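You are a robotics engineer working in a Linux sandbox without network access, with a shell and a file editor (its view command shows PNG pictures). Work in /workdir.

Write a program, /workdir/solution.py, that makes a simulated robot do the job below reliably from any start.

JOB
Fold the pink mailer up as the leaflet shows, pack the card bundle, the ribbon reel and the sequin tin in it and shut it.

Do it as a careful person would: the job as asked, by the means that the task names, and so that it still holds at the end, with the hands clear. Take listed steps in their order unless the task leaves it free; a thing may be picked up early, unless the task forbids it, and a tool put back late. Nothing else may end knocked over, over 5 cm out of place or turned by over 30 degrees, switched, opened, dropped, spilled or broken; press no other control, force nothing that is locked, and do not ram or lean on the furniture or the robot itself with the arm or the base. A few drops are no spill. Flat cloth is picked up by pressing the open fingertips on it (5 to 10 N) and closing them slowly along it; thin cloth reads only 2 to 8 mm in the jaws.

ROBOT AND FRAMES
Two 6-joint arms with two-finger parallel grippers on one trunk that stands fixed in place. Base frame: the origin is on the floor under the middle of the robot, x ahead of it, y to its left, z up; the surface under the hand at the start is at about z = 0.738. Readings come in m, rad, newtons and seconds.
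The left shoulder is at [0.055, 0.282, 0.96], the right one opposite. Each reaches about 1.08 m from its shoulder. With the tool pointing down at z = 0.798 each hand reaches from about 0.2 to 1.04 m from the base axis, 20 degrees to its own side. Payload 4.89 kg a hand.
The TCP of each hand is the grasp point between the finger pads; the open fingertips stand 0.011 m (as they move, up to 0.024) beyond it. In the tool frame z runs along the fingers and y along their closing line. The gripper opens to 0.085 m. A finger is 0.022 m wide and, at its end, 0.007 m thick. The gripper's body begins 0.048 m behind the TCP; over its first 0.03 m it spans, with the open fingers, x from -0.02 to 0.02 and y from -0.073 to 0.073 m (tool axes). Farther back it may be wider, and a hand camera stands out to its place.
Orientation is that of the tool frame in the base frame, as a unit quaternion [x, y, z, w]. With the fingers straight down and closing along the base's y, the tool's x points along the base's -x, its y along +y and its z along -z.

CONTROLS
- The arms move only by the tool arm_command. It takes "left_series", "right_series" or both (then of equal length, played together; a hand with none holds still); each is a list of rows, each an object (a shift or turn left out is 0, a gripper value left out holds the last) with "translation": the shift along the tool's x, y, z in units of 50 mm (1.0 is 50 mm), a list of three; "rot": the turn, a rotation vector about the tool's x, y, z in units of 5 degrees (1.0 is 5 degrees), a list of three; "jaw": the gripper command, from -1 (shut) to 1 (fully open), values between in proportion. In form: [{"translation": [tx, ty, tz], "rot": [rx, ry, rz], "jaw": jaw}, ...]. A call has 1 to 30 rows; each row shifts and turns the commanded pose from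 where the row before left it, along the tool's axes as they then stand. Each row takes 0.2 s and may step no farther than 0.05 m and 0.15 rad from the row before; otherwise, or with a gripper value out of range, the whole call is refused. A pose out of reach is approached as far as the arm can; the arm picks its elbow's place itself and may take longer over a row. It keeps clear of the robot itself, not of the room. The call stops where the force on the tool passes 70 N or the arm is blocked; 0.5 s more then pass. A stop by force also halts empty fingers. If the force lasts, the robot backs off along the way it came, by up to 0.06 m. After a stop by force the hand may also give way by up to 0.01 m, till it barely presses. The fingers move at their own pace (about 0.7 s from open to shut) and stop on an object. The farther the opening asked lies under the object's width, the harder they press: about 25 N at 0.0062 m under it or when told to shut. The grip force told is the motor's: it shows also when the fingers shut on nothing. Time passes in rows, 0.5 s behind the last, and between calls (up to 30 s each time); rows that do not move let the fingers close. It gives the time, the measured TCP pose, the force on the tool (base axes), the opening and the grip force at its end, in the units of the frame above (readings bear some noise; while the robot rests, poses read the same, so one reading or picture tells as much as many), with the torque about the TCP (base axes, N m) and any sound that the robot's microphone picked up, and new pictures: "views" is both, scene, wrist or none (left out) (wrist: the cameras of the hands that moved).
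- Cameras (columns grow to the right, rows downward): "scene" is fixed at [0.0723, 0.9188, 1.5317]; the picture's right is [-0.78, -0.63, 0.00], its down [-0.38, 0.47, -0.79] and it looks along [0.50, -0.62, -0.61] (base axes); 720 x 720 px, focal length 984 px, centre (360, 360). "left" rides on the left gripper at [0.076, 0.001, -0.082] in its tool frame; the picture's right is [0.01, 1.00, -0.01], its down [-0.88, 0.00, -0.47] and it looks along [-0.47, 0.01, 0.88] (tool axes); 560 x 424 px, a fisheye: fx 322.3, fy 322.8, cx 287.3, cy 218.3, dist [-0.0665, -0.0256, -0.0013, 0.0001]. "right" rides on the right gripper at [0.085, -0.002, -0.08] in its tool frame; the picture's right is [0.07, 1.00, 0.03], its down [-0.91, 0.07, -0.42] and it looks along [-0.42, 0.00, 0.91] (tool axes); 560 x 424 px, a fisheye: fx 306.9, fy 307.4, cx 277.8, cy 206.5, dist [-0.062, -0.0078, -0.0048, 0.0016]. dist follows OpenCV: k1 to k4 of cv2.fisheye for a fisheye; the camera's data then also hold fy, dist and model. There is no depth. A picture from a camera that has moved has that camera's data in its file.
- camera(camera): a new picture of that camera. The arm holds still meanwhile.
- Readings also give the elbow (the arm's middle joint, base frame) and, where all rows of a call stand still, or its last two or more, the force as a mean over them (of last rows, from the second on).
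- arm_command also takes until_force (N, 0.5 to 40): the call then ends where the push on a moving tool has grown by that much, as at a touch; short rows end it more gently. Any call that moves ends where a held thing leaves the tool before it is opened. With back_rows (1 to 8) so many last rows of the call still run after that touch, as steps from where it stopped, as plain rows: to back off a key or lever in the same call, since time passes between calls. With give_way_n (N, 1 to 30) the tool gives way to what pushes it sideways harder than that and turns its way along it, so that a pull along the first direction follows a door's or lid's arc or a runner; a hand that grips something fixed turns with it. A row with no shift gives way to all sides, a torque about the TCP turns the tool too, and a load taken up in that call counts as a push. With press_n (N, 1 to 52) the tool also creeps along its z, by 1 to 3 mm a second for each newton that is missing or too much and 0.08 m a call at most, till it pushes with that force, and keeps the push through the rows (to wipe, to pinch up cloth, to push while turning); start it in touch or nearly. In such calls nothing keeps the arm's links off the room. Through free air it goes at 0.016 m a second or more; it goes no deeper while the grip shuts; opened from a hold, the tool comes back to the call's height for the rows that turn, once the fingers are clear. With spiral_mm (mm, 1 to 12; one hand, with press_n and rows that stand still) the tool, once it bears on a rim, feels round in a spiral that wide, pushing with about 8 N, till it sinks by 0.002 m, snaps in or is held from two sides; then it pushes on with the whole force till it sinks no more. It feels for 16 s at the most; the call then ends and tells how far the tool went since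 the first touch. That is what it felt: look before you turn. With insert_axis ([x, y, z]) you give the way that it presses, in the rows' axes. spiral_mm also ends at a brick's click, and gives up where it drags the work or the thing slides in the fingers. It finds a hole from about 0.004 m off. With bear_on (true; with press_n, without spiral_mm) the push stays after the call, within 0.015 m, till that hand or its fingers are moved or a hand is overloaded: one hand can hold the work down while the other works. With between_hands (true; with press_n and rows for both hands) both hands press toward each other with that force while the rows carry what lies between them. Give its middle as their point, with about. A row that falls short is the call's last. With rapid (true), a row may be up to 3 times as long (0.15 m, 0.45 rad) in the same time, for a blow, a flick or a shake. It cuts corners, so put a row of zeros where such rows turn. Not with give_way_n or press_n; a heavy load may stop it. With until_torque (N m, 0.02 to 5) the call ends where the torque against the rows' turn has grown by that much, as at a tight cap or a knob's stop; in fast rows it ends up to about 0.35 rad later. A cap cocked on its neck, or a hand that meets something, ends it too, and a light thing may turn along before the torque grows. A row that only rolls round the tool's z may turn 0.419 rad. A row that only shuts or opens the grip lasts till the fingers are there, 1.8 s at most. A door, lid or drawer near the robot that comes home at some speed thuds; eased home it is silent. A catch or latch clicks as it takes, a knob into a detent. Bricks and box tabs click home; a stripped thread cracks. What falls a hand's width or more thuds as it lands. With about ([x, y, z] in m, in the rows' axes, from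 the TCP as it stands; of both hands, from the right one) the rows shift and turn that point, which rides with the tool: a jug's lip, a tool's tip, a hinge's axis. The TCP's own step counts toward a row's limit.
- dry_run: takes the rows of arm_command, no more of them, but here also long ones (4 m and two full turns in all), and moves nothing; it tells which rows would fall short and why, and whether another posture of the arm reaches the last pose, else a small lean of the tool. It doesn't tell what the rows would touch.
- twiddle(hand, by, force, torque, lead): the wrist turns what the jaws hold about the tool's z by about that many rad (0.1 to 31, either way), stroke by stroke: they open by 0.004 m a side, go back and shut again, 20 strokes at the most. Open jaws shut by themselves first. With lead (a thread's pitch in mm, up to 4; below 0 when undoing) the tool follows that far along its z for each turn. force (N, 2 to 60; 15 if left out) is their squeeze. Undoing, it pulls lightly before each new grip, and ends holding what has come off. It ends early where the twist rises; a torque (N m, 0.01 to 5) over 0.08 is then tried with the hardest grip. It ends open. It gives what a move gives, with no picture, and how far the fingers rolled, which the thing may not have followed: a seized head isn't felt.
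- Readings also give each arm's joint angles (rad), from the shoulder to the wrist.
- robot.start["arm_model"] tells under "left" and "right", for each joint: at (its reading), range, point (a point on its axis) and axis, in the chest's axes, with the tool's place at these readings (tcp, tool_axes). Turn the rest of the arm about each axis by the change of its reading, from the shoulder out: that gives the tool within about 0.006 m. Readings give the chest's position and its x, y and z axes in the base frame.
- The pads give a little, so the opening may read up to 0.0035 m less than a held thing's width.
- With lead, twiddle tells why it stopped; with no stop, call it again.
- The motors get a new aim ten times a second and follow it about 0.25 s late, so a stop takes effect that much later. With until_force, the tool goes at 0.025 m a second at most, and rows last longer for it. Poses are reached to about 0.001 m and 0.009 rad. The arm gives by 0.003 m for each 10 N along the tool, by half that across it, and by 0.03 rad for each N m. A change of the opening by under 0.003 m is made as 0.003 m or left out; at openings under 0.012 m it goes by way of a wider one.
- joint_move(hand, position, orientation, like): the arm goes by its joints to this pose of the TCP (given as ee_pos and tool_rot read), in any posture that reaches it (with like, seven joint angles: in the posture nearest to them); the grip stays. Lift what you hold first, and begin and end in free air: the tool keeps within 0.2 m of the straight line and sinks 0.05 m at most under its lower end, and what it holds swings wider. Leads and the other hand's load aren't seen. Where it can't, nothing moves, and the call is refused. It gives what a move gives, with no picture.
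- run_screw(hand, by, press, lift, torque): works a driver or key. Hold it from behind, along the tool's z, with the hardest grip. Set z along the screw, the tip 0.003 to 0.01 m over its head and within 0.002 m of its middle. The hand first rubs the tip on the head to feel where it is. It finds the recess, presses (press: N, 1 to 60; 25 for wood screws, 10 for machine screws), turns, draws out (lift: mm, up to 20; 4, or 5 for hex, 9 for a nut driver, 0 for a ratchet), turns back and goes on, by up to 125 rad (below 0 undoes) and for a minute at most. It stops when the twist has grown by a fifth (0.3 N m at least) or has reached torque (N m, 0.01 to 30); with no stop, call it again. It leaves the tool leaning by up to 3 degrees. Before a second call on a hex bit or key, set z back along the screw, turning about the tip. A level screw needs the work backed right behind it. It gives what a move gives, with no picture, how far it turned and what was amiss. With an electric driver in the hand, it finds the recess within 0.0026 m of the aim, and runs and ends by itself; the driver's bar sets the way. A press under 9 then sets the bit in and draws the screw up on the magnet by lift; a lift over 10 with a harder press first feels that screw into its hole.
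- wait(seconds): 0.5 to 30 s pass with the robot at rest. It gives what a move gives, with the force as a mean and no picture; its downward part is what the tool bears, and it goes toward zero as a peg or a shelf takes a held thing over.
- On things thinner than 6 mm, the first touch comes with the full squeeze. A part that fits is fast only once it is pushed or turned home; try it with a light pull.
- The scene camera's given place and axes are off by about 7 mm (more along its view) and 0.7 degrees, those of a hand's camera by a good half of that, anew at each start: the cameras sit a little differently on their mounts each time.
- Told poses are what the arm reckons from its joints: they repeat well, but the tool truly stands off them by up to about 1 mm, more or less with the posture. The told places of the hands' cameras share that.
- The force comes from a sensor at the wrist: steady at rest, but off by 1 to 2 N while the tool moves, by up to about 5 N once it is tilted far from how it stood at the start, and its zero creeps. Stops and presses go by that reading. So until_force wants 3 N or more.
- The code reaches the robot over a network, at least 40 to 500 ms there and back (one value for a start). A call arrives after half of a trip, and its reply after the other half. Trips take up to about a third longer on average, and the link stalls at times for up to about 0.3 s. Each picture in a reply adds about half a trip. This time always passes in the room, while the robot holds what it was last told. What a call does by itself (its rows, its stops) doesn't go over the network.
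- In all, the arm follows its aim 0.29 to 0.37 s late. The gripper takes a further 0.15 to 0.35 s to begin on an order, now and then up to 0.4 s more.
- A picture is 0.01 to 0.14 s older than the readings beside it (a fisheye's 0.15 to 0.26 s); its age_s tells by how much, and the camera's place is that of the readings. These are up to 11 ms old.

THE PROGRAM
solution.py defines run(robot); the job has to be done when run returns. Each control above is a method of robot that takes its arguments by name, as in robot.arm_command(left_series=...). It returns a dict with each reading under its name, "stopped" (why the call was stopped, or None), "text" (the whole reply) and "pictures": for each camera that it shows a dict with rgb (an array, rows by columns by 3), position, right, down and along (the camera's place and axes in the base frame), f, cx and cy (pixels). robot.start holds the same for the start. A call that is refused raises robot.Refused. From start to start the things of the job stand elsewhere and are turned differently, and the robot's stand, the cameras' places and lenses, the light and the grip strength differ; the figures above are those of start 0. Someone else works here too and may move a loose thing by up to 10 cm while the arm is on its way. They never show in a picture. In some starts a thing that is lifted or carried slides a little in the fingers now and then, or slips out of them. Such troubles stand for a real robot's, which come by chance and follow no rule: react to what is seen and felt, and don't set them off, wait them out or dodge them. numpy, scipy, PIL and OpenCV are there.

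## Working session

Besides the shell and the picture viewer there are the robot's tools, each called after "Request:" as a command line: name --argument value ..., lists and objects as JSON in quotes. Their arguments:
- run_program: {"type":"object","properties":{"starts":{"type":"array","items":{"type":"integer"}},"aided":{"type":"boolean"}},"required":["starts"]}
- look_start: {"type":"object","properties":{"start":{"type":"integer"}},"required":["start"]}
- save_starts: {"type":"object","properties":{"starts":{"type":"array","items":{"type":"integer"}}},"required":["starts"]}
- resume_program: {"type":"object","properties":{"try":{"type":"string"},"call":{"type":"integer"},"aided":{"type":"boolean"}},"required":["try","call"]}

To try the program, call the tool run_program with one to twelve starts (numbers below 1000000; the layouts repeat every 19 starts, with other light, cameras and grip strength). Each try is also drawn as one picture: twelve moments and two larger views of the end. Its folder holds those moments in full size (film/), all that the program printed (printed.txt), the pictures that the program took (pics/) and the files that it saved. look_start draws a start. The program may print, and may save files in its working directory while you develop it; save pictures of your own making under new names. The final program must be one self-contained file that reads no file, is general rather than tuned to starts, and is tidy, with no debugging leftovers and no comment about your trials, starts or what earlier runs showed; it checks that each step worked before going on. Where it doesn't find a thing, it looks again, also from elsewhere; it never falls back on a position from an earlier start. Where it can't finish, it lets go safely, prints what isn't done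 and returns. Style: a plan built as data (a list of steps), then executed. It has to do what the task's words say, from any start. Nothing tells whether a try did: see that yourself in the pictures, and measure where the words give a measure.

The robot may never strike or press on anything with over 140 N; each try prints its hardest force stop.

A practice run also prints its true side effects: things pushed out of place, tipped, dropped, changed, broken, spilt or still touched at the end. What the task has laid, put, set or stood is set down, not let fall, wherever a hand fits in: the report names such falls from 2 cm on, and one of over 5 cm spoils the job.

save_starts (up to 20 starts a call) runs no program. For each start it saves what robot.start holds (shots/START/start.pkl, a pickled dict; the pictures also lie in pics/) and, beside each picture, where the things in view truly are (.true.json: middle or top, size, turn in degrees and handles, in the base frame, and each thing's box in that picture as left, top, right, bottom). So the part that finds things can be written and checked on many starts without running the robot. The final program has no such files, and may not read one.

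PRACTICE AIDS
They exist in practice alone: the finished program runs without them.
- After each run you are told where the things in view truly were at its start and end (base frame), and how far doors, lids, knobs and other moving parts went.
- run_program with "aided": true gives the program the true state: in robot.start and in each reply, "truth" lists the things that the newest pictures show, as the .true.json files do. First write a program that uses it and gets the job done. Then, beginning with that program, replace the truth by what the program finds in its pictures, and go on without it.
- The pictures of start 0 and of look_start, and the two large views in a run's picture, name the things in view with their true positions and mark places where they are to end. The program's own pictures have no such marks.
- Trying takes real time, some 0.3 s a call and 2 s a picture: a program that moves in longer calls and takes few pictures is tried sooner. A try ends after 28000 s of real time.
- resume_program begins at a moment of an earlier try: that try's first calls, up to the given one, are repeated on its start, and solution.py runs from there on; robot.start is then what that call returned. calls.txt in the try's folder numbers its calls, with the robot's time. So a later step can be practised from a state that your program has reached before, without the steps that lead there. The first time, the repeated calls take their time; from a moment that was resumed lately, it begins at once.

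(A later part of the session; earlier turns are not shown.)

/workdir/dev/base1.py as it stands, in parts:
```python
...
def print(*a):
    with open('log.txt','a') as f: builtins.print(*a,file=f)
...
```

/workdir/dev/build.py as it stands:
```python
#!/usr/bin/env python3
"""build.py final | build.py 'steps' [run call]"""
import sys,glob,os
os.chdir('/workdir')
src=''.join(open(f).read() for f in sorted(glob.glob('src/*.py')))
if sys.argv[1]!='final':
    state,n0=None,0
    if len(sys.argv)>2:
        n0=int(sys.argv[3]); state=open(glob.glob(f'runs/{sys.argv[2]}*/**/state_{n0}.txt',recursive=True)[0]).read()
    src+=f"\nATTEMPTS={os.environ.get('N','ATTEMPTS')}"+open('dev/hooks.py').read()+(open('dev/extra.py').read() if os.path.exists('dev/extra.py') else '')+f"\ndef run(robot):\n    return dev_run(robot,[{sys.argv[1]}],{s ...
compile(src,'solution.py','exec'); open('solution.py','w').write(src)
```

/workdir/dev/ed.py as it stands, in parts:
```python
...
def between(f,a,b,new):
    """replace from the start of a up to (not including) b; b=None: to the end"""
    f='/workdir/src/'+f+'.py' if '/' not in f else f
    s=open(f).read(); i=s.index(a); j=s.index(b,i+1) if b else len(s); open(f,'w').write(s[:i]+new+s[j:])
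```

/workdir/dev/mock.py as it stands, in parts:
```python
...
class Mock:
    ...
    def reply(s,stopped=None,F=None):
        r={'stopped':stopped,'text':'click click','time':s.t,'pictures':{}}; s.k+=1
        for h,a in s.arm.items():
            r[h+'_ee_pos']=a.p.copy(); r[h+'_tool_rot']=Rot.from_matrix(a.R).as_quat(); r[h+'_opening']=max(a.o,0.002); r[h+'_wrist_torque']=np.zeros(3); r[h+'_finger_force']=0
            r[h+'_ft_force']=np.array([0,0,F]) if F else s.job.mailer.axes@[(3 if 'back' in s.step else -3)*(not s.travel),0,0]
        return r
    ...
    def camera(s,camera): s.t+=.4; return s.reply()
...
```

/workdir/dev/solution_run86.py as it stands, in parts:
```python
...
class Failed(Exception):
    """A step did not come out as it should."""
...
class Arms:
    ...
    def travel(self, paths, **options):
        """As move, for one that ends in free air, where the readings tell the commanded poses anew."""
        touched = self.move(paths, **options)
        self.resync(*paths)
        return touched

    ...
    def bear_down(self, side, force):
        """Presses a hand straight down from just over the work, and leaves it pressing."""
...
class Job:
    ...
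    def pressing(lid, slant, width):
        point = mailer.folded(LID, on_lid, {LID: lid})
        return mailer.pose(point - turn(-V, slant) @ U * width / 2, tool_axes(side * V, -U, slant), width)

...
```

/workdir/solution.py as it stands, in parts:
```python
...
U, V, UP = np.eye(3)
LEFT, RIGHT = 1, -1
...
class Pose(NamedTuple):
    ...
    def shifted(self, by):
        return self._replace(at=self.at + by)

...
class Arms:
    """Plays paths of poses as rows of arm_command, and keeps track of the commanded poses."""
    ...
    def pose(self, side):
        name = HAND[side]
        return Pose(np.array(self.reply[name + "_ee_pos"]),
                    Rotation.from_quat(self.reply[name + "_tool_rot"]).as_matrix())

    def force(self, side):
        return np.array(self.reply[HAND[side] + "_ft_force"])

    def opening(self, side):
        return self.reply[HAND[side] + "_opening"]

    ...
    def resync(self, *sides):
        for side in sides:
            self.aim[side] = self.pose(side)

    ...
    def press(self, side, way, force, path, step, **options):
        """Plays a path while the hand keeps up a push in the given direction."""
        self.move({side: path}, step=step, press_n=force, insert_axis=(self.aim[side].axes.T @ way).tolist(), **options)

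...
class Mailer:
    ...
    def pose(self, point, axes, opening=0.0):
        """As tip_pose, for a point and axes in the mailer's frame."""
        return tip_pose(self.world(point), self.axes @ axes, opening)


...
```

Request:
resume_program --try "086_start237" --call 57

```text
start 237: the program ran to its end; ended at 250 s after 9 calls; force stops 0; side effects: hm mailer is still touched; picture: runs/090_start237/film.png
truly, at the start (base frame, m): pink mailer middle [0.516, 0.183, 0.75], turned -123.0 degrees; card bundle middle [0.715, -0.134, 0.764], turned -173.0 degrees; pink mailer inside top [0.52, 0.181, 0.752], turned -123.0 degrees; ribbon reel middle [0.633, -0.157, 0.763], turned -31.0 degrees; sequin tin middle [0.554, -0.205, 0.762], turned 148.0 degrees; spray bottle middle [0.6, -0.451, 0.883], turned -71.0 degrees; gift board middle [0.654, -0.173, 0.752], turned -69.0 degrees; pink mailer front wall middle [0.439, 0.234, 0.75], turned to 0.0 degrees (shut 90.0, open 0.0); pink mailer left front ear middle [0.509, 0.339, 0.75], turned to -0.0 degrees (shut 90.0, open 0.0); pink mailer left outer wall middle [0.592, 0.299, 0.75], turned to -0.0 degrees (shut 90.0, open 0.0); mug middle [0.752, -0.367, 0.794], turned 167.0 degrees; pink mailer left wall top middle [0.614, 0.331, 0.75], turned to 0.0 degrees (shut 90.0, open 0.0); pink mailer back wall middle [0.594, 0.132, 0.75], turned to -0.0 degrees (shut 90.0, open 0.0); pink mailer left back ear middle [0.662, 0.238, 0.75], turned to 0.0 degrees (shut 90.0, open 0.0); pink mailer left inner wall middle [0.634, 0.363, 0.75], turned to 0.0 degrees (shut 90.0, open 0.0); pink mailer right front ear middle [0.37, 0.128, 0.75], turned to -0.0 degrees (shut 90.0, open 0.0)
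truly, at the end (base frame, m): pink mailer middle [0.609, 0.31, 0.75], turned -90.0 degrees; card bundle middle [0.715, -0.134, 0.764], turned -173.0 degrees; pink mailer inside top [0.613, 0.31, 0.752], turned -90.0 degrees; ribbon reel middle [0.633, -0.157, 0.763], turned -31.0 degrees; sequin tin middle [0.554, -0.205, 0.762], turned 148.0 degrees; pink mailer back wall middle [0.68, 0.31, 0.783], turned to 67.3 degrees (shut 90.0, open 0.0); pink mailer front wall middle [0.537, 0.31, 0.782], turned to 66.4 degrees (shut 90.0, open 0.0); pink mailer left inner wall middle [0.609, 0.525, 0.75], turned to -0.0 degrees (shut 90.0, open 0.0); pink mailer left wall top middle [0.609, 0.487, 0.75], turned to 0.1 degrees (shut 90.0, open 0.0); pink mailer right outer wall middle [0.609, 0.171, 0.75], turned to 0.0 degrees (shut 90.0, open 0.0); pink mailer right back ear middle [0.68, 0.184, 0.781], turned to -0.7 degrees (shut 90.0, open 0.0); pink mailer right front ear middle [0.537, 0.184, 0.781], turned to 0.7 degrees (shut 90.0, open 0.0); pink mailer left outer wall middle [0.609, 0.448, 0.75], turned to 0.0 degrees (shut 90.0, open 0.0); pink mailer left front ear middle [0.537, 0.435, 0.781], turned to 0.0 degrees (shut 90.0, open 0.0); pink mailer left back ear middle [0.68, 0.435, 0.781], turned to -0.7 degrees (shut 90.0, open 0.0); pink mailer right wall top middle [0.609, 0.132, 0.75], turned to 0.1 degrees (shut 90.0, open 0.0)
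truly, parts that move: pink mailer front wall turns from 90 (shut) to 0 (open) degrees: 0 at the start, 0 to 66.4 on the way, 66.4 at the end; pink mailer left front ear turns from 90 (shut) to 0 (open) degrees: -0 at the start, -0 to -0 on the way, 0 at the end; pink mailer left outer wall turns from 90 (shut) to 0 (open) degrees: -0 at the start, -0 to -0 on the way, 0 at the end; pink mailer left wall top turns from 90 (shut) to 0 (open) degrees: 0 at the start, 0 to 0.1 on the way, 0.1 at the end; pink mailer back wall turns from 90 (shut) to 0 (open) degrees: -0 at the start, -0 to 67.3 on the way, 67.3 at the end; pink mailer left back ear turns from 90 (shut) to 0 (open) degrees: 0 at the start, -0.7 to 0 on the way, -0.7 at the end; pink mailer left inner wall turns from 90 (shut) to 0 (open) degrees: 0 at the start, 0 to 0 on the way, -0 at the end; pink mailer right front ear turns from 90 (shut) to 0 (open) degrees: -0 at the start, -0 to 0.7 on the way, 0.7 at the end
[0.608  0.2732 0.7783] [ 0.1 -0.7  1.2] 0.0604 0.1
[0.6083 0.2743 0.7702] [-2.5 -1.7 18.6] 0.0628 6.5
[0.6084 0.2743 0.7703] [-3.6 -1.5 26.2] 0.0619 10.0
[0.6085 0.2744 0.77  ] [-4.9 -2.1 31.1] 0.0628 11.9
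[0.6085 0.2744 0.7701] [-4.3 -2.  29.9] 0.0624 11.5
[0.6092 0.2742 0.77  ] [-5.1 -2.6 33.5] 0.0628 13.8
[0.6088 0.2743 0.7697] [-4.1 -3.2 37.8] 0.0631 15.6
[0.6092 0.2743 0.7695] [-6.5 -3.7 41.5] 0.064 18.2
[0.609  0.2743 0.7694] [-6.5 -2.4 45.5] 0.0643 20.2
[0.6091 0.2745 0.7688] [-5.7 -3.3 49.7] 0.0655 23.4
```

```bash
cd /workdir && cat src/*.py > solution.py && cat >> solution.py <<'E'

def run(robot):
    arms=Arms(robot)
    take=arms._take
    def show(): print(np.round(arms.pose(RIGHT).at,4),np.round(arms.force(RIGHT),1),arms.opening(RIGHT),arms.reply['right_finger_force'])
    def t(r): take(r); show()
    arms._take=t; show()
    idle=np.array([0.1,-0.7,1.2])
    for _ in range(3):
        felt=arms.force(RIGHT)-idle
        arms.press(RIGHT,-UP,30,[arms.aim[RIGHT].shifted(felt*[1,1,0]*arms.GIVE)],0.002,rest=4,bear_on=True); arms.resync(RIGHT)
        if arms.pose(RIGHT).at[2]<0.762: break
    robot.camera(camera='right')
E
```

```text
(no output)
```

Request:
resume_program --try "086_start237" --call 59

```text
start 237: the program ran to its end; ended at 239 s after 2 calls; force stops 0; side effects: hm mailer is still touched; picture: runs/091_start237/film.png
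truly, at the start (base frame, m): pink mailer middle [0.516, 0.183, 0.75], turned -123.0 degrees; card bundle middle [0.715, -0.134, 0.764], turned -173.0 degrees; pink mailer inside top [0.52, 0.181, 0.752], turned -123.0 degrees; ribbon reel middle [0.633, -0.157, 0.763], turned -31.0 degrees; sequin tin middle [0.554, -0.205, 0.762], turned 148.0 degrees; spray bottle middle [0.6, -0.451, 0.883], turned -71.0 degrees; gift board middle [0.654, -0.173, 0.752], turned -69.0 degrees; pink mailer front wall middle [0.439, 0.234, 0.75], turned to 0.0 degrees (shut 90.0, open 0.0); pink mailer left front ear middle [0.509, 0.339, 0.75], turned to -0.0 degrees (shut 90.0, open 0.0); pink mailer left outer wall middle [0.592, 0.299, 0.75], turned to -0.0 degrees (shut 90.0, open 0.0); mug middle [0.752, -0.367, 0.794], turned 167.0 degrees; pink mailer left wall top middle [0.614, 0.331, 0.75], turned to 0.0 degrees (shut 90.0, open 0.0); pink mailer back wall middle [0.594, 0.132, 0.75], turned to -0.0 degrees (shut 90.0, open 0.0); pink mailer left back ear middle [0.662, 0.238, 0.75], turned to 0.0 degrees (shut 90.0, open 0.0); pink mailer left inner wall middle [0.634, 0.363, 0.75], turned to 0.0 degrees (shut 90.0, open 0.0); pink mailer right front ear middle [0.37, 0.128, 0.75], turned to -0.0 degrees (shut 90.0, open 0.0)
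truly, at the end (base frame, m): pink mailer middle [0.606, 0.309, 0.75], turned -90.0 degrees; card bundle middle [0.715, -0.134, 0.764], turned -173.0 degrees; pink mailer inside top [0.61, 0.309, 0.752], turned -90.0 degrees; ribbon reel middle [0.633, -0.157, 0.763], turned -31.0 degrees; sequin tin middle [0.554, -0.205, 0.762], turned 148.0 degrees; pink mailer front wall middle [0.534, 0.309, 0.782], turned to 66.2 degrees (shut 90.0, open 0.0); pink mailer back wall middle [0.678, 0.309, 0.783], turned to 67.1 degrees (shut 90.0, open 0.0); pink mailer left inner wall middle [0.607, 0.524, 0.75], turned to -0.0 degrees (shut 90.0, open 0.0); pink mailer left wall top middle [0.607, 0.486, 0.75], turned to 0.1 degrees (shut 90.0, open 0.0); pink mailer right outer wall middle [0.606, 0.171, 0.75], turned to 0.0 degrees (shut 90.0, open 0.0); pink mailer right front ear middle [0.535, 0.183, 0.781], turned to 0.7 degrees (shut 90.0, open 0.0); pink mailer left outer wall middle [0.607, 0.448, 0.75], turned to 0.0 degrees (shut 90.0, open 0.0); pink mailer right back ear middle [0.678, 0.183, 0.781], turned to -0.7 degrees (shut 90.0, open 0.0); pink mailer left back ear middle [0.678, 0.435, 0.781], turned to -0.7 degrees (shut 90.0, open 0.0); pink mailer left front ear middle [0.535, 0.435, 0.781], turned to 0.0 degrees (shut 90.0, open 0.0); pink mailer right wall top middle [0.606, 0.132, 0.75], turned to 0.1 degrees (shut 90.0, open 0.0)
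truly, parts that move: pink mailer front wall turns from 90 (shut) to 0 (open) degrees: 0 at the start, 0 to 66.4 on the way, 66.2 at the end; pink mailer left front ear turns from 90 (shut) to 0 (open) degrees: -0 at the start, -0 to -0 on the way, 0 at the end; pink mailer left outer wall turns from 90 (shut) to 0 (open) degrees: -0 at the start, -0 to -0 on the way, 0 at the end; pink mailer left wall top turns from 90 (shut) to 0 (open) degrees: 0 at the start, 0 to 0.1 on the way, 0.1 at the end; pink mailer back wall turns from 90 (shut) to 0 (open) degrees: -0 at the start, -0 to 67.3 on the way, 67.1 at the end; pink mailer left back ear turns from 90 (shut) to 0 (open) degrees: 0 at the start, -0.7 to 0 on the way, -0.7 at the end; pink mailer left inner wall turns from 90 (shut) to 0 (open) degrees: 0 at the start, 0 to 0 on the way, -0 at the end; pink mailer right front ear turns from 90 (shut) to 0 (open) degrees: -0 at the start, -0 to 0.7 on the way, 0.7 at the end
[0.607  0.2736 0.7693] [ 1.2  4.9 24.2] 0.064 8.7
[0.6064 0.2741 0.759 ] [ 0.5  1.9 16.2] 0.0636 7.9
```

```bash
cd /workdir; cat src/g_lid.py src/g_place.py src/f_pack.py
```

```text
# ----------------------------------------------------------------- the lid

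def tuck_grips(job, side, angles):
    """The poses of a hand that has the upright lid's tuck flap in its jaws at these angles."""
    mailer = job.mailer
    point = [mailer.tuck_line + mailer.tuck_length - 0.032, side * (mailer.wing_line - 0.037), BOARD / 2]
    slant = mailer.folds[BACK] + mailer.folds.get(LID, 0) - 90
    return job.arms.easiest(side, ([mailer.pose(mailer.folded(TUCK, point, {TUCK: angle}),
                                                turn(-V, slant + angle) @ tool_axes(side * V, side * V, lean))
                                    for angle in angles] for lean in (20, 35, 50, 65)))


def wing_sweep(mailer, side, last):
    """The poses in which a fingertip swings a wing of the upright lid in to this angle."""
    point = [mailer.lid_line + 0.62 * mailer.width, side * (mailer.wing_line + mailer.wing_depth - 0.016), 0]
    poses = []
    for angle in (-30, *np.linspace(0, last, 9)):
        forward, outward = np.interp(angle, (0, 150), (8, 30)), np.interp(angle, (60, 160), (35, 10))
        poses.append(pushing(mailer, ("wing", side), point, angle, turn(-V, forward) @ tool_axes(-U, side * V, outward)))
    return poses


def fold_wing(job, side):
    """The other hand steadies the lid by its tuck flap."""
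    arms, mailer = job.arms, job.mailer
    sweep, (grip,) = wing_sweep(mailer, side, 165), tuck_grips(job, -side, [0])
    approach(job, {-side: grip.opened(0.05), side: sweep[0]}, 0.055)
    pinch(job, -side, grip, "the tuck flap")
    arms.move({side: sweep[1:]}, step=0.015)
    arms.wait(SETTING_TIME)
    arms.move({side: sweep[-2:3:-1]}, step=0.03)
    arms.set_jaws(-side, 0.04)


def hold_rim(job, side):
    """Sets two fingertips on a side wall, clear of the lid, and leaves them pressing."""
    mailer = job.mailer
    spot = [-0.01, side * (mailer.length / 2 + 0.005), mailer.height + 0.009]
    approach(job, {side: mailer.pose(spot, tool_axes(side * V, side * V, 22), 0.05)})
    job.arms.bear_down(side, 30)


def fold_tuck(job):
    arms, side = job.arms, -job.near
    grips = tuck_grips(job, side, np.linspace(job.mailer.folds.get(TUCK, 0), 88, 12))
    hold_rim(job, -side)
    approach(job, {side: grips[0].opened(0.05)}, 0.055)
    pinch(job, side, grips[0], "the tuck flap")
    arms.move({side: grips[1:]})
    arms.wait(SETTING_TIME)
    arms.move({side: grips[:5:-1]})
    arms.set_jaws(side, 0.045)


def shut_lid(job):
    """One open finger bends the tuck flap in behind the front wall, and the other one presses the lid down."""
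    arms, mailer, side = job.arms, job.mailer, job.near
    radius, flap, inside = mailer.tuck_line - mailer.lid_line, mailer.tuck_length, mailer.width - 0.014
    tuck = np.degrees(np.arccos((inside ** 2 - radius ** 2 - flap ** 2) / (2 * radius * flap)))
    entry = 90 - heading(radius * U + flap * toward(tuck))
    on_flap, on_lid = U * (mailer.tuck_line + 0.62 * flap), U * (mailer.tuck_line - 0.8 * flap)
    across = mailer.folded(LID, on_lid, {LID: entry}) - mailer.folded(TUCK, on_flap, {LID: entry, TUCK: tuck})
    opening, lean = np.linalg.norm(across), heading(across[::2])

    def guiding(lid, angle):
        slant = lean + max(0, lid - entry)
        back_of_finger = PAD_THICK * np.interp(lid + angle - slant, (75, 105), (1, 0))
        point = mailer.folded(TUCK, on_flap, {LID: lid, TUCK: angle})
        return mailer.pose(point + turn(-V, slant) @ U * (back_of_finger + opening / 2),
                           tool_axes(side * V, -U, slant), opening)

    def pressing(lid, slant, width):
        point = mailer.folded(LID, on_lid, {LID: lid})
        return mailer.pose(point - turn(-V, slant) @ U * width / 2, tool_axes(side * V, -U, slant), width)

    start = np.array([mailer.folds.get(LID, 0), mailer.folds[TUCK] - 3])
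    bent = np.array([min(start[0] + 12, entry - 10), 100])
    hold_rim(job, -side)
    if start[0] > 78:
        approach(job, {side: pressing(start[0] - 6, 5, opening + 0.015)}, 0.06)
    else:
        approach(job, {side: guiding(*(start - (0, 20)))}, 0.04)
        arms.move({side: [guiding(*way) for way in np.linspace(start, bent, 4)]}, step=0.006)
        arms.move({side: [guiding(*way) for way in np.linspace(bent, (entry - 10, 100), 6)[1:]]}, step=0.01)
        arms.move({side: [guiding(entry + past, tuck) for past in (-6, 0, 8)]}, step=0.004)
        arms.move({side: [pressing(entry + 11, 12, opening), pressing(entry + 19, 5, opening).shifted(mailer.axes @ U * -0.003)]},
                  step=0.004)
        arms.move({side: [pressing(lid, 5, opening + 0.015) for lid in np.linspace(entry + 20, 86, 3)]}, step=0.004)
    arms.feel(side, -UP * 0.04, 10)
    arms.wait(SETTING_TIME)
    arms.move({side: [arms.aim[side].shifted(UP * 0.02)]}, step=0.005)


# ------------------------------------------------------ placing the mailer

ENOUGH = 0.02       # room to spare that is worth sliding the mailer for
ELBOW_ROOM = 0.5    # the arms are cramped with the mailer nearer than this to their bases
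TRAY_REACH = 0.095  # the gifts' tray ends within this distance of their middles


def part_way(start, goal, share):
    """The mailer on its way from start to goal. It goes sideways first, and ahead and round later."""
    origin = start.origin + (goal.origin - start.origin) * (share ** 2, 1 - (1 - share) ** 2, 0)
    return replace(start, origin=origin, yaw=start.yaw + wrapped(goal.yaw - start.yaw) * share ** 2)


def sliding(job, side, goal):
    """The poses of a hand that goes along just over a side panel while the mailer moves to where goal lies."""
    arms, mailer = job.arms, job.mailer
    if mailer.rolled(side):
        spot = [-0.02, side * mailer.ear_line, mailer.height + 0.012]
    else:
        spot = [-0.01, side * (mailer.length / 2 + 0.045), BOARD + 0.012]
    places = [part_way(mailer, goal, share) for share in np.linspace(0, 1, 13)]
    home, out = places[8].axes.T @ arms.homeward(side, places[8].world(spot)), side * V
    return arms.easiest(side, ([place.pose(spot, tool_axes(home, way, 18)) for place in places]
                               for way in (out + home, home, out, out - home)))


def slide(job, goal):
    """Presses a hand on each side panel and slides the mailer to where goal lies."""
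    arms, paths = job.arms, {side: sliding(job, side, goal) for side in HAND}
    approach(job, {side: path[0] for side, path in paths.items()})
    for side in HAND:
        if not arms.feel(side, -UP * 0.02, 4):
            raise Failed("a hand found nothing to press on")
    arms.move({side: [pose.shifted(arms.aim[side].at - path[0].at - UP * 0.003) for pose in path]
               for side, path in paths.items()}, step=0.008)
    job.mailer = replace(job.mailer, origin=goal.origin, yaw=goal.yaw)
    review(job)


def seek_room(job, spare, shifts, yaws):
    """Slides the mailer by one of these shifts and to one of these yaws, no more than it takes to have room to spare."""
    mailer, tops = job.mailer, np.array([gift.top for gift in job.gifts.values()])
    closest = min(TRAY_REACH, *mailer.distances(tops)) - 0.002

    def effort(place):
        return np.hypot(np.linalg.norm(place.origin - mailer.origin), 0.001 * (place.yaw - mailer.yaw))

    def merit(place):
        if any(part_way(mailer, place, share).distances(tops).min() < closest for share in (0.25, 0.5, 0.75, 1)):
            return -np.inf
        return min(spare(replace(job, mailer=place)), *place.distances(job.arms.obstacles),
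                   *(job.arms.slack(side, sliding(job, side, place)) for side in HAND))

    best, most = mailer, -np.inf
    for place in sorted((replace(mailer, origin=mailer.origin + shift, yaw=yaw) for shift, yaw in product(shifts, yaws)),
                        key=effort):
        found = merit(place)
        if found > most + 0.004:
            best, most = place, found
        if most >= ENOUGH - 0.004:
            break
    for _ in range(3 if effort(best) > 0.002 else 0):
        slide(job, best)
        if spare(job) > min(0, most - 0.01):
            break


def from_gifts(job):
    """The level direction from the gifts to the mailer."""
    return unit((job.mailer.origin - np.mean([gift.top for gift in job.gifts.values()], axis=0)) * (1, 1, 0))


def room_for_walls(job):
    mailer = replace(job.mailer, folds={FRONT: 72, BACK: 80})
    spare = [np.hypot(*(mailer.origin - base)[:2]) - ELBOW_ROOM for base in job.arms.base.values()]
    for side in HAND:
        spare.append(room(job, side, [
            *ear_sweep(mailer, ("back ear", side))[::4], *ear_sweep(mailer, ("front ear", side))[::4],
            bracing(mailer, side), front_grip(mailer, side, 60), side_grip(mailer, side, 0),
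            lifting(mailer, ("outer", side), side * V * (mailer.side_end + 0.03), 5, 35)]))
        spare.append(job.arms.clearance(side, [before_ear(mailer, (kind, side)) for kind in ("back ear", "front ear")]))
    return min(spare)


def room_to_finish(job):
    job = replace(job, mailer=replace(job.mailer, folds={BACK: 88}))
    poses = {side: [*wing_sweep(job.mailer, side, 165)[::3], *tuck_grips(job, side, [0])] for side in HAND}
    poses[job.gift_side] += [setting_pose(job, name) for name in job.gifts]
    return min(room(replace(job, gifts={}), side, [pose.shifted(UP * 0.04) for pose in poses[side]]) for side in HAND)


def place_blank(job):
    """The flat blank is wide, so it is hardly shifted."""
    shifts = np.outer((0, 0.02, 0.04, 0.06), V * np.sign(from_gifts(job)[1]))
    seek_room(job, lambda placed: share_back_wall(placed)[2], shifts, np.linspace(np.clip(job.mailer.yaw, -5, 45), 0, 4))


def place_for_walls(job):
    """With its lid off the table the mailer can move back. It hardly moves toward the table's near edge."""
    shifts = [U * ahead + V * np.sign(from_gifts(job)[1]) * aside
              for ahead, aside in product(np.arange(-0.04, 0.21, 0.02), np.arange(0, 0.15, 0.02))]
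    seek_room(job, room_for_walls, shifts, [*np.linspace(np.clip(job.mailer.yaw, 0, 30), 3, 3), 15])


def place_for_lid(job):
    """The mailer is small now, and the table surely goes on toward the gifts."""
    shifts = np.outer(np.arange(0, 0.11, 0.02), -from_gifts(job))
    seek_room(job, room_to_finish, shifts, np.linspace(np.clip(job.mailer.yaw, -8, 12), 0, 3))


# ----------------------------------------------------------------- packing

GRIP_HEIGHT = 0.004     # of the fingertips over the underside of a gift
TILT = 16               # a gift is tilted so far as it goes in, to keep the hand off the side wall


def berth(job, name):
    """Where a gift goes in the mailer's frame, and how far the hand leans to the front there.

    The bundle takes one half of the floor, and the reel and the tin share the other one.
    All keep clear of where the lid's wings and its tuck flap come down.
    """
    mailer, side = job.mailer, job.gift_side
    bundle, reel, tin = (job.gifts[each].width / 2 for each in (BUNDLE, REEL, TIN))
    at_reel = np.array([mailer.width / 2 - 0.003 - reel, -side * min(reel + 0.024, mailer.length / 2 - 0.028 - reel), BOARD])
    return {BUNDLE: (np.array([0.006, side * (bundle + 0.008), BOARD]), 20),
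            REEL: (at_reel, 24),
            TIN: (np.array([at_reel[0] - reel - 0.001 - tin, -side * (tin + 0.013), BOARD]), 2)}[name]


def grip_pose(gift, camera_heading, lean):
    """The pose of a hand that has a lying gift in its jaws."""
    way = toward(camera_heading)
    height = GRIP_HEIGHT + PAD_HALF * np.sin(np.radians(lean)) / 2
    return tip_pose(gift.top + UP * (height - GIFT_HEIGHT), tool_axes(way, way, lean), gift.width)


def setting_pose(job, name):
    """The pose in which a hand has just set a gift down in its berth."""
    (spot, lean), gift = berth(job, name), job.gifts[name]
    level = grip_pose(replace(gift, top=spot + UP * GIFT_HEIGHT), 180, lean)
    side = np.sign(spot[1])
    edge, tilt = spot - side * V * gift.width / 2, turn(U, side * TILT)
    return Pose(job.mailer.world(edge + tilt @ (level.at - edge)), job.mailer.axes @ tilt @ level.axes)


def way_down(job, name):
    """The path from over the mailer down to its floor, a little in front of a gift's berth."""
    mailer, setting = job.mailer, setting_pose(job, name)
    play = min(0.008, (mailer.width - 0.006 - job.gifts[REEL].width - job.gifts[TIN].width) / 2)
    centring = play + 0.4 * berth(job, name)[0][0]
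    return [setting.shifted(mailer.axes @ (-short, 0, height))
            for short, height in ((centring, mailer.height + 0.02), (play, 0.035), (play, -0.012))]


def way_in(job, name, grip):
    """The path from just over a gift, wide of the lid's wings, to over the mailer."""
    mailer, start, goal = job.mailer, grip.shifted(UP * 0.03), way_down(job, name)[0]
    u, v, low = mailer.local(start.at)
    wide = job.gift_side * (mailer.length / 2 + 0.15)
    corners = [(u, max(v, wide, key=abs), low), (-0.03, wide, mailer.local(goal.at)[2])]
    return [start, Pose(mailer.world(corners[0]), start.axes), Pose(mailer.world(corners[1]), goal.axes), goal]


def way_out(job, name, grip):
    """The path on which an empty hand comes to where its camera has a close view of a gift."""
    return [job.arms.within_reach(job.gift_side, pose.shifted(UP * rise).opened(grip.opening))
            for pose, rise in zip(way_in(job, name, grip)[2::-1], (0.05, 0.08, 0.08))]


def choose_grip(job, name, headings=range(0, 360, 20)):
    """The open pose round a gift that has the most room to spare on the way there and back.

    The hand slants toward its base, or inward of that, only as far as its reach and the obstacles demand,
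    and keeps its two fingertips level if it can.
    """
    arms, gift, side, lean = job.arms, job.gifts[name], job.gift_side, berth(job, name)[1]
    others = replace(job, gifts={other: job.gifts[other] for other in job.gifts if other != name})

    def choice(camera_heading, slant, inward):
        level, slant_to = grip_pose(gift, camera_heading, lean), turn(UP, side * inward) @ arms.homeward(side, gift.top)
        grip = tip_pose(level.at + level.axes[:, 2] * tip_length(gift.width),
                        turn(np.cross(UP, slant_to), slant) @ level.axes, min(OPEN, gift.width + 0.02))
        way = arms.steps({side: way_out(job, name, grip) + [grip] + way_in(job, name, grip)}, 0.1)[side][::2] + [grip]
        balls, radii = arms.swept(side, way)
        spare = (arms.slack(side, way) + 0.01, room(others, side, [grip]), (job.mailer.distances(balls) - radii).min() + 0.005,
                 arms.clearance(side, way) / 2)
        return np.minimum(spare, 0.01).sum() - 2e-5 * (len(way) + inward) - 0.0007 * slant - 0.04 * abs(grip.axes[2, 1]), grip

    if gift.yaw is None:
        slants = range(0, 40 - lean, 7)
    else:
        headings, slants = {round(each + wrapped(gift.yaw - each, 180), 1) % 360 for each in headings}, range(0, 15, 2)
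    return max((choice(*way) for way in product(headings, slants, (0, 50))), key=lambda each: each[0])[1]


def sight_gift(job, name):
    """Brings the open hand over a gift and measures the gift from there. Gives the pose for gripping it."""
    arms, side, grip = job.arms, job.gift_side, choose_grip(job, name)
    way = way_out(job, name, grip)
    for look in range(5):
        arms.travel({side: way}, rest=2, views="wrist")
        (view,), expected = job.views(), job.gifts[name].top
        spotted = spot_gifts([name], [view], expected, 0.16).get(name)
        gift = spotted and fit_gift(spotted, view, (0.008, 0.004, 0.002), 0.003)
        if not gift:
            way = [way_out(job, name, grip)[-1].shifted(0.03 * (toward(120 * look) + UP))]
            continue
        job.gifts[name] = gift
        if np.linalg.norm(gift.top - expected) < 0.015:
            return choose_grip(job, name, [tilt_and_heading(grip.axes)[1]])
        grip = choose_grip(job, name)
        way = way_out(job, name, grip)[1:]
    raise Failed(f"the {name} is not where it was seen")


def take_gift(job, name):
    arms, side, grip = job.arms, job.gift_side, sight_gift(job, name)
    gift = job.gifts[name]
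    arms.travel({side: [grip.shifted(UP * 0.02)]})
    if not arms.feel(side, -UP * 0.045, 4, step=0.004) or job.mailer.local(arms.tip(side))[2] > 0.019:
        raise Failed(f"the fingers did not get down beside the {name}")
    rise = GRIP_HEIGHT + tip_length(gift.width) - tip_length(grip.opening) - abs(grip.axes[2, 1]) * grip.opening / 4
    arms.move({side: [arms.aim[side].shifted(UP * rise)]})
    arms.set_jaws(side, 0)
    if abs(arms.opening(side) - gift.width) > 0.007:
        raise Failed(f"the {name} is not in the jaws")
    gift.width = arms.opening(side)


def lower_gift(job, name):
    """Lowers a held gift from over the mailer to its floor, and slides it into its berth."""
    arms, side = job.arms, job.gift_side
    down, setting = way_down(job, name), setting_pose(job, name)
    arms.move({side: down}, step=0.005, carrying=True, until_force=5)
    if arms.pose(side).at[2] > setting.at[2] + 0.014:
        raise Failed(f"the {name} did not get down to the mailer's floor")
    arms.move({side: [arms.aim[side].shifted((setting.at - down[-1].at) * (1, 1, 0) + UP * 0.002)]}, step=0.003, carrying=True)


def pack(job, name):
    arms, mailer, side = job.arms, job.mailer, job.gift_side
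    if name not in job.packed:
        find_gifts(job, job.views())
    if name in job.packed or (abs(mailer.local(job.gifts[name].top)[:2]) < (mailer.width / 2, mailer.length / 2)).all():
        return job.packed.add(name)
    arms.travel({-side: [standby(job, -side)]})
    take_gift(job, name)
    gift, way = job.gifts[name], way_in(job, name, arms.aim[side])
    try:
        arms.move({side: way}, step=0.03, rest=1, views="both", carrying=True)
        if has_moved(mailer, job.views()):
            raise Failed("the mailer has been moved")
        lower_gift(job, name)
    except Failed:
        if arms.gripping(side):
            passed = np.argmin([np.linalg.norm(pose.at - arms.aim[side].at) for pose in way])
            lifted = arms.aim[side].shifted(UP * max(0, way[passed].at[2] - arms.aim[side].at[2]))
            arms.move({side: [lifted] + way[min(passed, 2)::-1]}, step=0.03, carrying=True)
        raise
    arms.set_jaws(side, gift.width + 0.008)
    gift.top = mailer.world(berth(job, name)[0] + UP * GIFT_HEIGHT)
    job.packed.add(name)
    arms.travel({side: [arms.within_reach(side, pose.shifted(UP * rise)) for pose, rise in ((way[-1], 0.01), (way[-2], 0.05))]})
```

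```bash
cd /workdir && grep -A12 "def bear_down" dev/solution_run70.py; grep -A12 "def bear_down" dev/solution_run63.py; for d in runs/085_* runs/062_*; do echo "# ${d#runs/} $(grep -E ' hold_rim:5' $d/log.txt | sed -E 's/[0-9]+ hold_rim:5//; s/stops so.*//; s/\|box.*//' | tr -d '\n')"; done; cat dev/ed.py
```

```text
    def bear_down(self, side, force):
        """Presses a hand straight down from just over the work, and leaves it pressing."""
        idle, path = self.force(side), []
        for _ in range(4):
            self.press(side, -UP, force, path, 0.002, rest=4, bear_on=True)
            self.resync(side)
            felt = self.force(side) - idle
            if felt[2] > 0.7 * force and np.hypot(*felt[:2]) < 0.1 * force:
                return
            path = [self.aim[side].shifted(felt * [1, 1, 0] * self.GIVE)]
        if felt[2] < 0.7 * force:
            raise Failed("the holding hand found nothing to press on")

    def bear_down(self, side, force):
        """Presses a hand straight down from just over the work, and leaves it pressing."""
        idle, path = self.force(side), []
        for _ in range(4):
            self.press(side, -UP, force, path, 0.002, rest=4, bear_on=True)
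            self.resync(side)
            felt = self.force(side) - idle
            if felt[2] > 0.7 * force and np.hypot(*felt[:2]) < 0.1 * force:
                return
            path = [self.aim[side].shifted(felt * [1, 1, 0] * self.GIVE)]
        if felt[2] < 0.7 * force:
            raise Failed("the holding hand found nothing to press on")

# 085_start215  l F(-2,-1,22) e(2,-0,-10) o52.8;  l F(-3,-0,29) o53.1;  l F(-0,0,30) o53.5;  r F(-4,-1,22) e(1,0,-11) o52.1;  r F(-3,0,30) o52.5;  r F(-1,-1,30) o52.8; 
# 085_start217  l F(-2,1,19) e(1,0,-10) o47.4;  l F(-5,2,30) e(0,-1,-2) o51.8;  l F(-2,1,31) o51.8;  r F(-6,0,27) e(1,-0,-10) o51.2;  r F(-2,1,30) o50.9; 
# 085_start223  l F(-3,-0,30) e(1,1,-12) o52.0;  l F(-2,0,30) o52.0;  r F(-3,1,23) e(1,0,-10) o52.0; 
# 085_start224  l F(-2,-2,26) e(1,-0,-11) o51.6;  r F(-2,-1,27) e(1,0,-11) o51.6; 
# 085_start225  l F(-3,-1,27) e(1,1,-12) o51.6;  r F(-3,-0,20) e(1,1,-12) o51.2;  r F(-2,0,30) o52.0; 
# 085_start226  l F(-3,-3,23) e(1,1,-10) o51.6;  l F(-3,0,30) o52.4;  r F(-2,-1,23) e(1,0,-10) o51.6;  r F(-2,-1,30) o52.0; 
# 085_start227  l F(-3,0,22) e(1,-0,-11) o52.8;  l F(-4,0,32) o54.5;  l F(-2,-0,31) o54.5;  r F(-3,1,25) e(1,0,-11) o53.1;  r F(-3,1,29) o54.1;  r F(-1,2,29) o54.1; 
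# 085_start228  l F(-2,-1,26) e(1,0,-10) o52.5;   l F(-2,-1,30) o53.2;   l F(-1,-0,29) o53.2;   r F(-3,-1,24) e(1,1,-10) o52.5;   r F(-4,-1,30) o53.2;   r F(-2,-0,29) o52.8;  
# 085_start229  l F(-4,-2,27) e(0,0,-11) o52.2;  l F(-1,-0,29) o51.4;  r F(-5,-0,25) e(1,1,-11) o51.4;  r F(-4,-0,29) o52.2; 
# 085_start230  l F(-4,-1,24) e(1,0,-12) o52.5;  l F(-2,0,31) o52.7;  r F(-3,-1,22) e(0,1,-10) o53.2;  r F(-3,1,30) o52.7;  r F(-2,-1,30) o52.7;  r F(1,0,31) o53.5; 
# 085_start231  l F(-2,1,28) e(0,0,-12) o52.8;  r F(-3,3,23) e(1,0,-11) o52.0;  r F(-4,1,30) o52.8;  r F(-2,3,30) o52.8; 
# 085_start232  l F(-4,-1,27) e(0,1,-11) o53.3;  l F(-4,-0,32) o54.1;  l F(-3,-1,29) o53.6;  r F(-2,-2,24) e(0,1,-10) o52.8;  r F(-2,-2,30) o54.1;  r F(-1,-1,30) o54.1; 
# 062_start76  l F(-4,-0,26) e(1,-0,-10) o52.5;  l F(-1,-1,30) o52.8;  r F(-3,-1,25) e(1,0,-10) o52.1; 
# 062_start79  l F(-4,-1,24) e(1,0,-10) o52.3;  l F(-3,2,29) o52.6;  r F(-4,-0,25) e(0,-0,-11) o51.9;  r F(-4,1,30) o52.3;  r F(-2,-2,29) o52.6; 
# 062_start80  l F(-2,1,22) e(0,1,-9) o46.5;  l F(-4,0,31) e(2,-0,-2) o52.1;  l F(-2,1,30) o51.5;  r F(-2,-2,22) e(1,1,-10) o51.5; 
# 062_start81  l F(-5,-1,27) e(1,1,-10) o52.4;  l F(-3,-0,30) o52.1;  r F(-3,1,24) e(1,-0,-10) o51.5;  r F(-2,-0,30) o52.4; 
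# 062_start82  l F(-5,0,24) e(1,1,-11) o49.3;  l F(-1,-0,29) o51.6;  r F(-3,-1,25) e(1,1,-11) o51.6; 
# 062_start83  l F(-6,-1,27) e(1,1,-10) o51.6;  l F(1,-2,30) e(2,1,-0) o52.1;  r F(-3,-1,24) e(1,1,-11) o51.6;  r F(-2,-1,29) o51.6; 
# 062_start84  l F(-3,1,26) e(1,-0,-10) o52.1;  l F(-2,1,31) o51.7;  r F(-2,0,27) e(0,0,-10) o52.1; 
# 062_start86  l F(-4,-1,30) e(0,0,-11) o51.2;  l F(-1,0,30) o51.2;  r F(-3,-2,23) e(1,1,-11) o51.6;  r F(-3,-3,31) o51.6;  r F(-2,-2,31) o51.6; 
# 062_start87  l F(-2,-2,27) e(1,-0,-10) o53.7;  l F(-2,-1,30) o54.3;  l F(-2,0,30) o54.3;  r F(-3,-1,24) e(0,0,-10) o52.9;  r F(-2,-2,30) o54.0; 
# 062_start88  l F(-5,-3,23) e(1,0,-10) o51.6;  l F(-3,-1,30) o51.6;  r F(-7,-2,25) e(1,1,-10) o51.3;  r F(-3,-2,30) o51.6; 
# 062_start90  l F(-3,-1,25) e(1,1,-13) o52.0;  l F(1,-1,19) o49.9;  l F(-4,2,33) e(-0,1,-2) o52.5;  l F(1,-0,30) o52.0;  r F(-0,-2,21) e(1,1,-10) o51.2; 
# 062_start93  l F(-4,-2,25) e(0,0,-10) o51.9;  l F(-3,-1,29) o51.7;  r F(-3,0,23) e(1,1,-10) o51.7; 
def sub(f,a,b,n=1):
    f='/workdir/src/'+f+'.py' if '/' not in f else f
    s=open(f).read(); assert a in s,(f,a); open(f,'w').write(s.replace(a,b) if n==0 else s.replace(a,b,n))
def between(f,a,b,new):
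    """replace from the start of a up to (not including) b; b=None: to the end"""
    f='/workdir/src/'+f+'.py' if '/' not in f else f
    s=open(f).read(); i=s.index(a); j=s.index(b,i+1) if b else len(s); open(f,'w').write(s[:i]+new+s[j:])
```

```bash
cd /workdir && python3 - <<'E'
import sys; sys.path.insert(0,'dev')
from ed import *
between('a_core','    def bear_down','    def set_jaws','''    def bear_down(self, side, force):
        """Presses a hand straight down from just over the work, and leaves it pressing.

        Shut fingers are eased sideways till they bear straight. Open ones are not, as rubbing makes them curl.
        """
        idle, over, path = self.force(side), self.pose(side), []
        for _ in range(4):
            self.press(side, -UP, force, path, 0.002, rest=4, bear_on=True)
            self.resync(side)
            if over.at[2] - self.pose(side).at[2] > 0.018:
                self.travel({side: [over]}, step=0.01)
                raise Failed("the holding hand sank too far")
            felt = self.force(side) - idle
            sideways = felt * [1, 1, 0] * (self.opening(side) < 0.01)
            if felt[2] > 0.7 * force and np.linalg.norm(sideways) < 0.1 * force:
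                return
            path = [self.aim[side].shifted(sideways * self.GIVE)]
        if felt[2] < 0.7 * force:
            raise Failed("the holding hand found nothing to press on")

''')
E
for d in runs/085_* runs/062_*; do grep -E ' raise_(back|front)_w[a-z]*:[0-9] ' $d/log.txt | grep -E "(back_w:4|front_:5)" ; grep -E " raise_front_:5" $d/log.txt; done | grep -oE " e\([^)]*\)" | awk -F, '{print $3}' | sort | uniq -c; python3 dev/build.py '*P(0)'
```

```text
     10 -0)
      6 -2)
     10 -3)
      5 -4)
     10 -5)
     16 -6)
      4 -7)
      1 -8)
     42 0)
```

Request:
run_program --starts '[237,246,247,248,249,250,251,252,253,254,255,256]' --aided true

```text
start 237: the program ran to its end; ended at 823 s after 256 calls; force stops 0; side effects: none; picture: runs/092_start237/film.png
truly, at the start (base frame, m): pink mailer middle [0.516, 0.183, 0.75], turned -123.0 degrees; card bundle middle [0.715, -0.134, 0.764], turned -173.0 degrees; pink mailer inside top [0.52, 0.181, 0.752], turned -123.0 degrees; ribbon reel middle [0.633, -0.157, 0.763], turned -31.0 degrees; sequin tin middle [0.554, -0.205, 0.762], turned 148.0 degrees; spray bottle middle [0.6, -0.451, 0.883], turned -71.0 degrees; gift board middle [0.654, -0.173, 0.752], turned -69.0 degrees; pink mailer front wall middle [0.439, 0.234, 0.75], turned to 0.0 degrees (shut 90.0, open 0.0); pink mailer left front ear middle [0.509, 0.339, 0.75], turned to -0.0 degrees (shut 90.0, open 0.0); pink mailer left outer wall middle [0.592, 0.299, 0.75], turned to -0.0 degrees (shut 90.0, open 0.0); mug middle [0.752, -0.367, 0.794], turned 167.0 degrees; pink mailer left wall top middle [0.614, 0.331, 0.75], turned to 0.0 degrees (shut 90.0, open 0.0); pink mailer back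 wall middle [0.594, 0.132, 0.75], turned to -0.0 degrees (shut 90.0, open 0.0); pink mailer left back ear middle [0.662, 0.238, 0.75], turned to 0.0 degrees (shut 90.0, open 0.0); pink mailer left inner wall middle [0.634, 0.363, 0.75], turned to 0.0 degrees (shut 90.0, open 0.0); pink mailer right front ear middle [0.37, 0.128, 0.75], turned to -0.0 degrees (shut 90.0, open 0.0)
truly, at the end (base frame, m): pink mailer right wall top middle [0.62, 0.19, 0.82], turned to 92.0 degrees (shut 90.0, open 0.0); pink mailer left wall top middle [0.612, 0.391, 0.82], turned to 93.5 degrees (shut 90.0, open 0.0); pink mailer right lid wing middle [0.621, 0.201, 0.792], turned to 94.8 degrees (shut 90.0, open 0.0); pink mailer right outer wall middle [0.62, 0.187, 0.786], turned to 89.6 degrees (shut 90.0, open 0.0); pink mailer right inner wall middle [0.62, 0.194, 0.786], turned to 87.4 degrees (shut 90.0, open 0.0); pink mailer left lid wing middle [0.614, 0.379, 0.792], turned to 98.4 degrees (shut 90.0, open 0.0); pink mailer left outer wall middle [0.612, 0.394, 0.786], turned to 89.6 degrees (shut 90.0, open 0.0); pink mailer left inner wall middle [0.612, 0.387, 0.785], turned to 85.9 degrees (shut 90.0, open 0.0); pink mailer lid middle [0.616, 0.291, 0.818], turned to 91.4 degrees (shut 90.0, open 0.0); pink mailer front wall middle [0.558, 0.288, 0.785], turned to 89.4 degrees (shut 90.0, open 0.0); pink mailer back wall middle [0.673, 0.293, 0.785], turned to 91.0 degrees (shut 90.0, open 0.0); purple t-shirt middle [0.758, 0.682, 0.78], its own corners (two of the hem, then the upper outer ends) [[0.837, 0.694, 0.75], [0.766, 0.678, 0.75], [0.7, 0.775, 0.75], [0.82, 0.61, 0.75]], the middle of its top edge [0.673, 0.696, 0.754], 20% lying open; gift board middle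 [0.654, -0.173, 0.752], turned -69.0 degrees
truly, parts that move: pink mailer front wall turns from 90 (shut) to 0 (open) degrees: 0 at the start, 0 to 116 on the way, 89.4 at the end; pink mailer left front ear turns from 90 (shut) to 0 (open) degrees: -0 at the start, -0 to 150.4 on the way, 89.5 at the end; pink mailer left outer wall turns from 90 (shut) to 0 (open) degrees: -0 at the start, -0 to 93.5 on the way, 89.6 at the end; pink mailer left wall top turns from 90 (shut) to 0 (open) degrees: 0 at the start, 0 to 99.3 on the way, 93.5 at the end; pink mailer back wall turns from 90 (shut) to 0 (open) degrees: -0 at the start, -0 to 135.1 on the way, 91 at the end; pink mailer left back ear turns from 90 (shut) to 0 (open) degrees: 0 at the start, -1.1 to 155.3 on the way, 89.5 at the end; pink mailer left inner wall turns from 90 (shut) to 0 (open) degrees: 0 at the start, 0 to 108.7 on the way, 85.9 at the end; pink mailer right front ear turns from 90 (shut) to 0 (open) degrees: -0 at the start, -0 to 156.1 on the way, 89.6 at the end
Could not raise the front wall: the front panel stands at only 1 degrees

start 246: the program ran to its end; ended at 781 s after 233 calls; force stops 0; side effects: none; picture: runs/092_start246/film.png
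truly, at the start (base frame, m): pink mailer middle [0.514, 0.072, 0.741], turned -60.0 degrees; card bundle middle [0.381, -0.342, 0.754], turned 20.0 degrees; pink mailer inside top [0.518, 0.075, 0.743], turned -60.0 degrees; ribbon reel middle [0.481, -0.284, 0.755], turned 174.0 degrees; sequin tin middle [0.549, -0.317, 0.755], turned -80.0 degrees; gift board middle [0.462, -0.313, 0.743], turned 100.0 degrees; spray bottle middle [0.6, -0.472, 0.875], turned -44.0 degrees; pink mailer back wall middle [0.597, 0.121, 0.741], turned to -0.0 degrees (shut 90.0, open 0.0); pink mailer right back ear middle [0.655, 0.02, 0.741], turned to 0.0 degrees (shut 90.0, open 0.0); pink mailer right outer wall middle [0.579, -0.039, 0.741], turned to -0.0 degrees (shut 90.0, open 0.0); pink mailer front wall middle [0.431, 0.024, 0.741], turned to 0.0 degrees (shut 90.0, open 0.0); pink mailer right wall top middle [0.599, -0.072, 0.741], turned to 0.0 degrees (shut 90.0, open 0.0); pink mailer left back ear middle [0.537, 0.221, 0.741], turned to 0.0 degrees (shut 90.0, open 0.0); pink mailer left outer wall middle [0.449, 0.184, 0.741], turned to -0.0 degrees (shut 90.0, open 0.0); pink mailer lid middle [0.679, 0.169, 0.741], turned to -0.0 degrees (shut 90.0, open 0.0); pink mailer right front ear middle [0.491, -0.076, 0.741], turned to -0.0 degrees (shut 90.0, open 0.0)
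truly, at the end (base frame, m): pink mailer right wall top middle [0.57, 0.065, 0.813], turned to 92.1 degrees (shut 90.0, open 0.0); pink mailer left wall top middle [0.553, 0.244, 0.813], turned to 93.7 degrees (shut 90.0, open 0.0); pink mailer right lid wing middle [0.57, 0.077, 0.784], turned to 97.0 degrees (shut 90.0, open 0.0); pink mailer right outer wall middle [0.57, 0.062, 0.777], turned to 89.6 degrees (shut 90.0, open 0.0); pink mailer right inner wall middle [0.569, 0.069, 0.777], turned to 87.3 degrees (shut 90.0, open 0.0); pink mailer left lid wing middle [0.555, 0.232, 0.784], turned to 96.5 degrees (shut 90.0, open 0.0); pink mailer left outer wall middle [0.552, 0.247, 0.777], turned to 89.6 degrees (shut 90.0, open 0.0); pink mailer left inner wall middle [0.553, 0.24, 0.777], turned to 85.7 degrees (shut 90.0, open 0.0); pink mailer lid middle [0.561, 0.154, 0.811], turned to 91.3 degrees (shut 90.0, open 0.0); pink mailer front wall middle [0.501, 0.149, 0.777], turned to 89.4 degrees (shut 90.0, open 0.0); pink mailer tuck flap middle [0.504, 0.149, 0.776], turned to 88.4 degrees (shut 90.0, open 0.0); pink mailer back wall middle [0.621, 0.16, 0.777], turned to 91.0 degrees (shut 90.0, open 0.0); gift board middle [0.462, -0.313, 0.743], turned 100.0 degrees; purple t-shirt middle [0.825, 0.472, 0.772], its own corners (two of the hem, then the upper outer ends) [[0.904, 0.463, 0.741], [0.831, 0.467, 0.741], [0.793, 0.577, 0.741], [0.867, 0.387, 0.741]], the middle of its top edge [0.746, 0.507, 0.745], 20% lying open; leaflet middle [0.939, -0.053, 0.872], turned -93.0 degrees
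truly, parts that move: pink mailer back wall turns from 90 (shut) to 0 (open) degrees: -0 at the start, -0 to 136.1 on the way, 91 at the end; pink mailer right back ear turns from 90 (shut) to 0 (open) degrees: 0 at the start, -2.3 to 158.5 on the way, 90 at the end; pink mailer right outer wall turns from 90 (shut) to 0 (open) degrees: -0 at the start, -0 to 93.2 on the way, 89.6 at the end; pink mailer front wall turns from 90 (shut) to 0 (open) degrees: 0 at the start, 0 to 121.8 on the way, 89.4 at the end; pink mailer right wall top turns from 90 (shut) to 0 (open) degrees: 0 at the start, 0 to 99.2 on the way, 92.1 at the end; pink mailer left back ear turns from 90 (shut) to 0 (open) degrees: 0 at the start, -1.3 to 152.9 on the way, 89.5 at the end; pink mailer left outer wall turns from 90 (shut) to 0 (open) degrees: -0 at the start, -0 to 93 on the way, 89.6 at the end; pink mailer lid turns from 90 (shut) to 0 (open) degrees: -0 at the start, -8.4 to 91.3 on the way, 91.3 at the end

start 247: the program ran to its end; ended at 671 s after 212 calls; force stops 0; side effects: none; picture: runs/092_start247/film.png
truly, at the start (base frame, m): pink mailer middle [0.604, 0.19, 0.739], turned -88.0 degrees; card bundle middle [0.778, -0.031, 0.751], turned 53.0 degrees; pink mailer inside top [0.609, 0.19, 0.741], turned -88.0 degrees; ribbon reel middle [0.815, -0.127, 0.751], turned 34.0 degrees; sequin tin middle [0.805, -0.198, 0.752], turned -122.0 degrees; pink mailer front wall middle [0.509, 0.186, 0.739], turned to 0.0 degrees (shut 90.0, open 0.0); pink mailer left front ear middle [0.506, 0.313, 0.739], turned to -0.0 degrees (shut 90.0, open 0.0); pink mailer left outer wall middle [0.599, 0.323, 0.739], turned to 0.0 degrees (shut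 90.0, open 0.0); pink mailer left wall top middle [0.598, 0.358, 0.739], turned to 0.0 degrees (shut 90.0, open 0.0); pink mailer left inner wall middle [0.597, 0.392, 0.739], turned to 0.0 degrees (shut 90.0, open 0.0); pink mailer back wall middle [0.7, 0.193, 0.739], turned to -0.0 degrees (shut 90.0, open 0.0); pink mailer left back ear middle [0.694, 0.32, 0.739], turned to 0.0 degrees (shut 90.0, open 0.0); pink mailer right front ear middle [0.514, 0.06, 0.739], turned to -0.0 degrees (shut 90.0, open 0.0); pink mailer right outer wall middle [0.609, 0.056, 0.739], turned to 0.0 degrees (shut 90.0, open 0.0); mug middle [0.685, -0.416, 0.789], turned -142.0 degrees; pink mailer right inner wall middle [0.611, -0.012, 0.739], turned to 0.0 degrees (shut 90.0, open 0.0)
truly, at the end (base frame, m): pink mailer right wall top middle [0.615, 0.092, 0.802], turned to 92.8 degrees (shut 90.0, open 0.0); pink mailer left wall top middle [0.604, 0.289, 0.802], turned to 94.3 degrees (shut 90.0, open 0.0); pink mailer right lid wing middle [0.615, 0.101, 0.776], turned to 94.2 degrees (shut 90.0, open 0.0); pink mailer right outer wall middle [0.615, 0.088, 0.771], turned to 89.6 degrees (shut 90.0, open 0.0); pink mailer right inner wall middle [0.614, 0.095, 0.771], turned to 86.5 degrees (shut 90.0, open 0.0); pink mailer left lid wing middle [0.606, 0.279, 0.776], turned to 95.3 degrees (shut 90.0, open 0.0); pink mailer left outer wall middle [0.604, 0.292, 0.771], turned to 89.6 degrees (shut 90.0, open 0.0); pink mailer left inner wall middle [0.605, 0.285, 0.77], turned to 85.0 degrees (shut 90.0, open 0.0); pink mailer lid middle [0.61, 0.19, 0.799], turned to 90.9 degrees (shut 90.0, open 0.0); pink mailer front wall middle [0.545, 0.187, 0.77], turned to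 89.2 degrees (shut 90.0, open 0.0); pink mailer back wall middle [0.673, 0.193, 0.771], turned to 91.2 degrees (shut 90.0, open 0.0); gift board middle [0.798, -0.108, 0.74], turned 12.0 degrees
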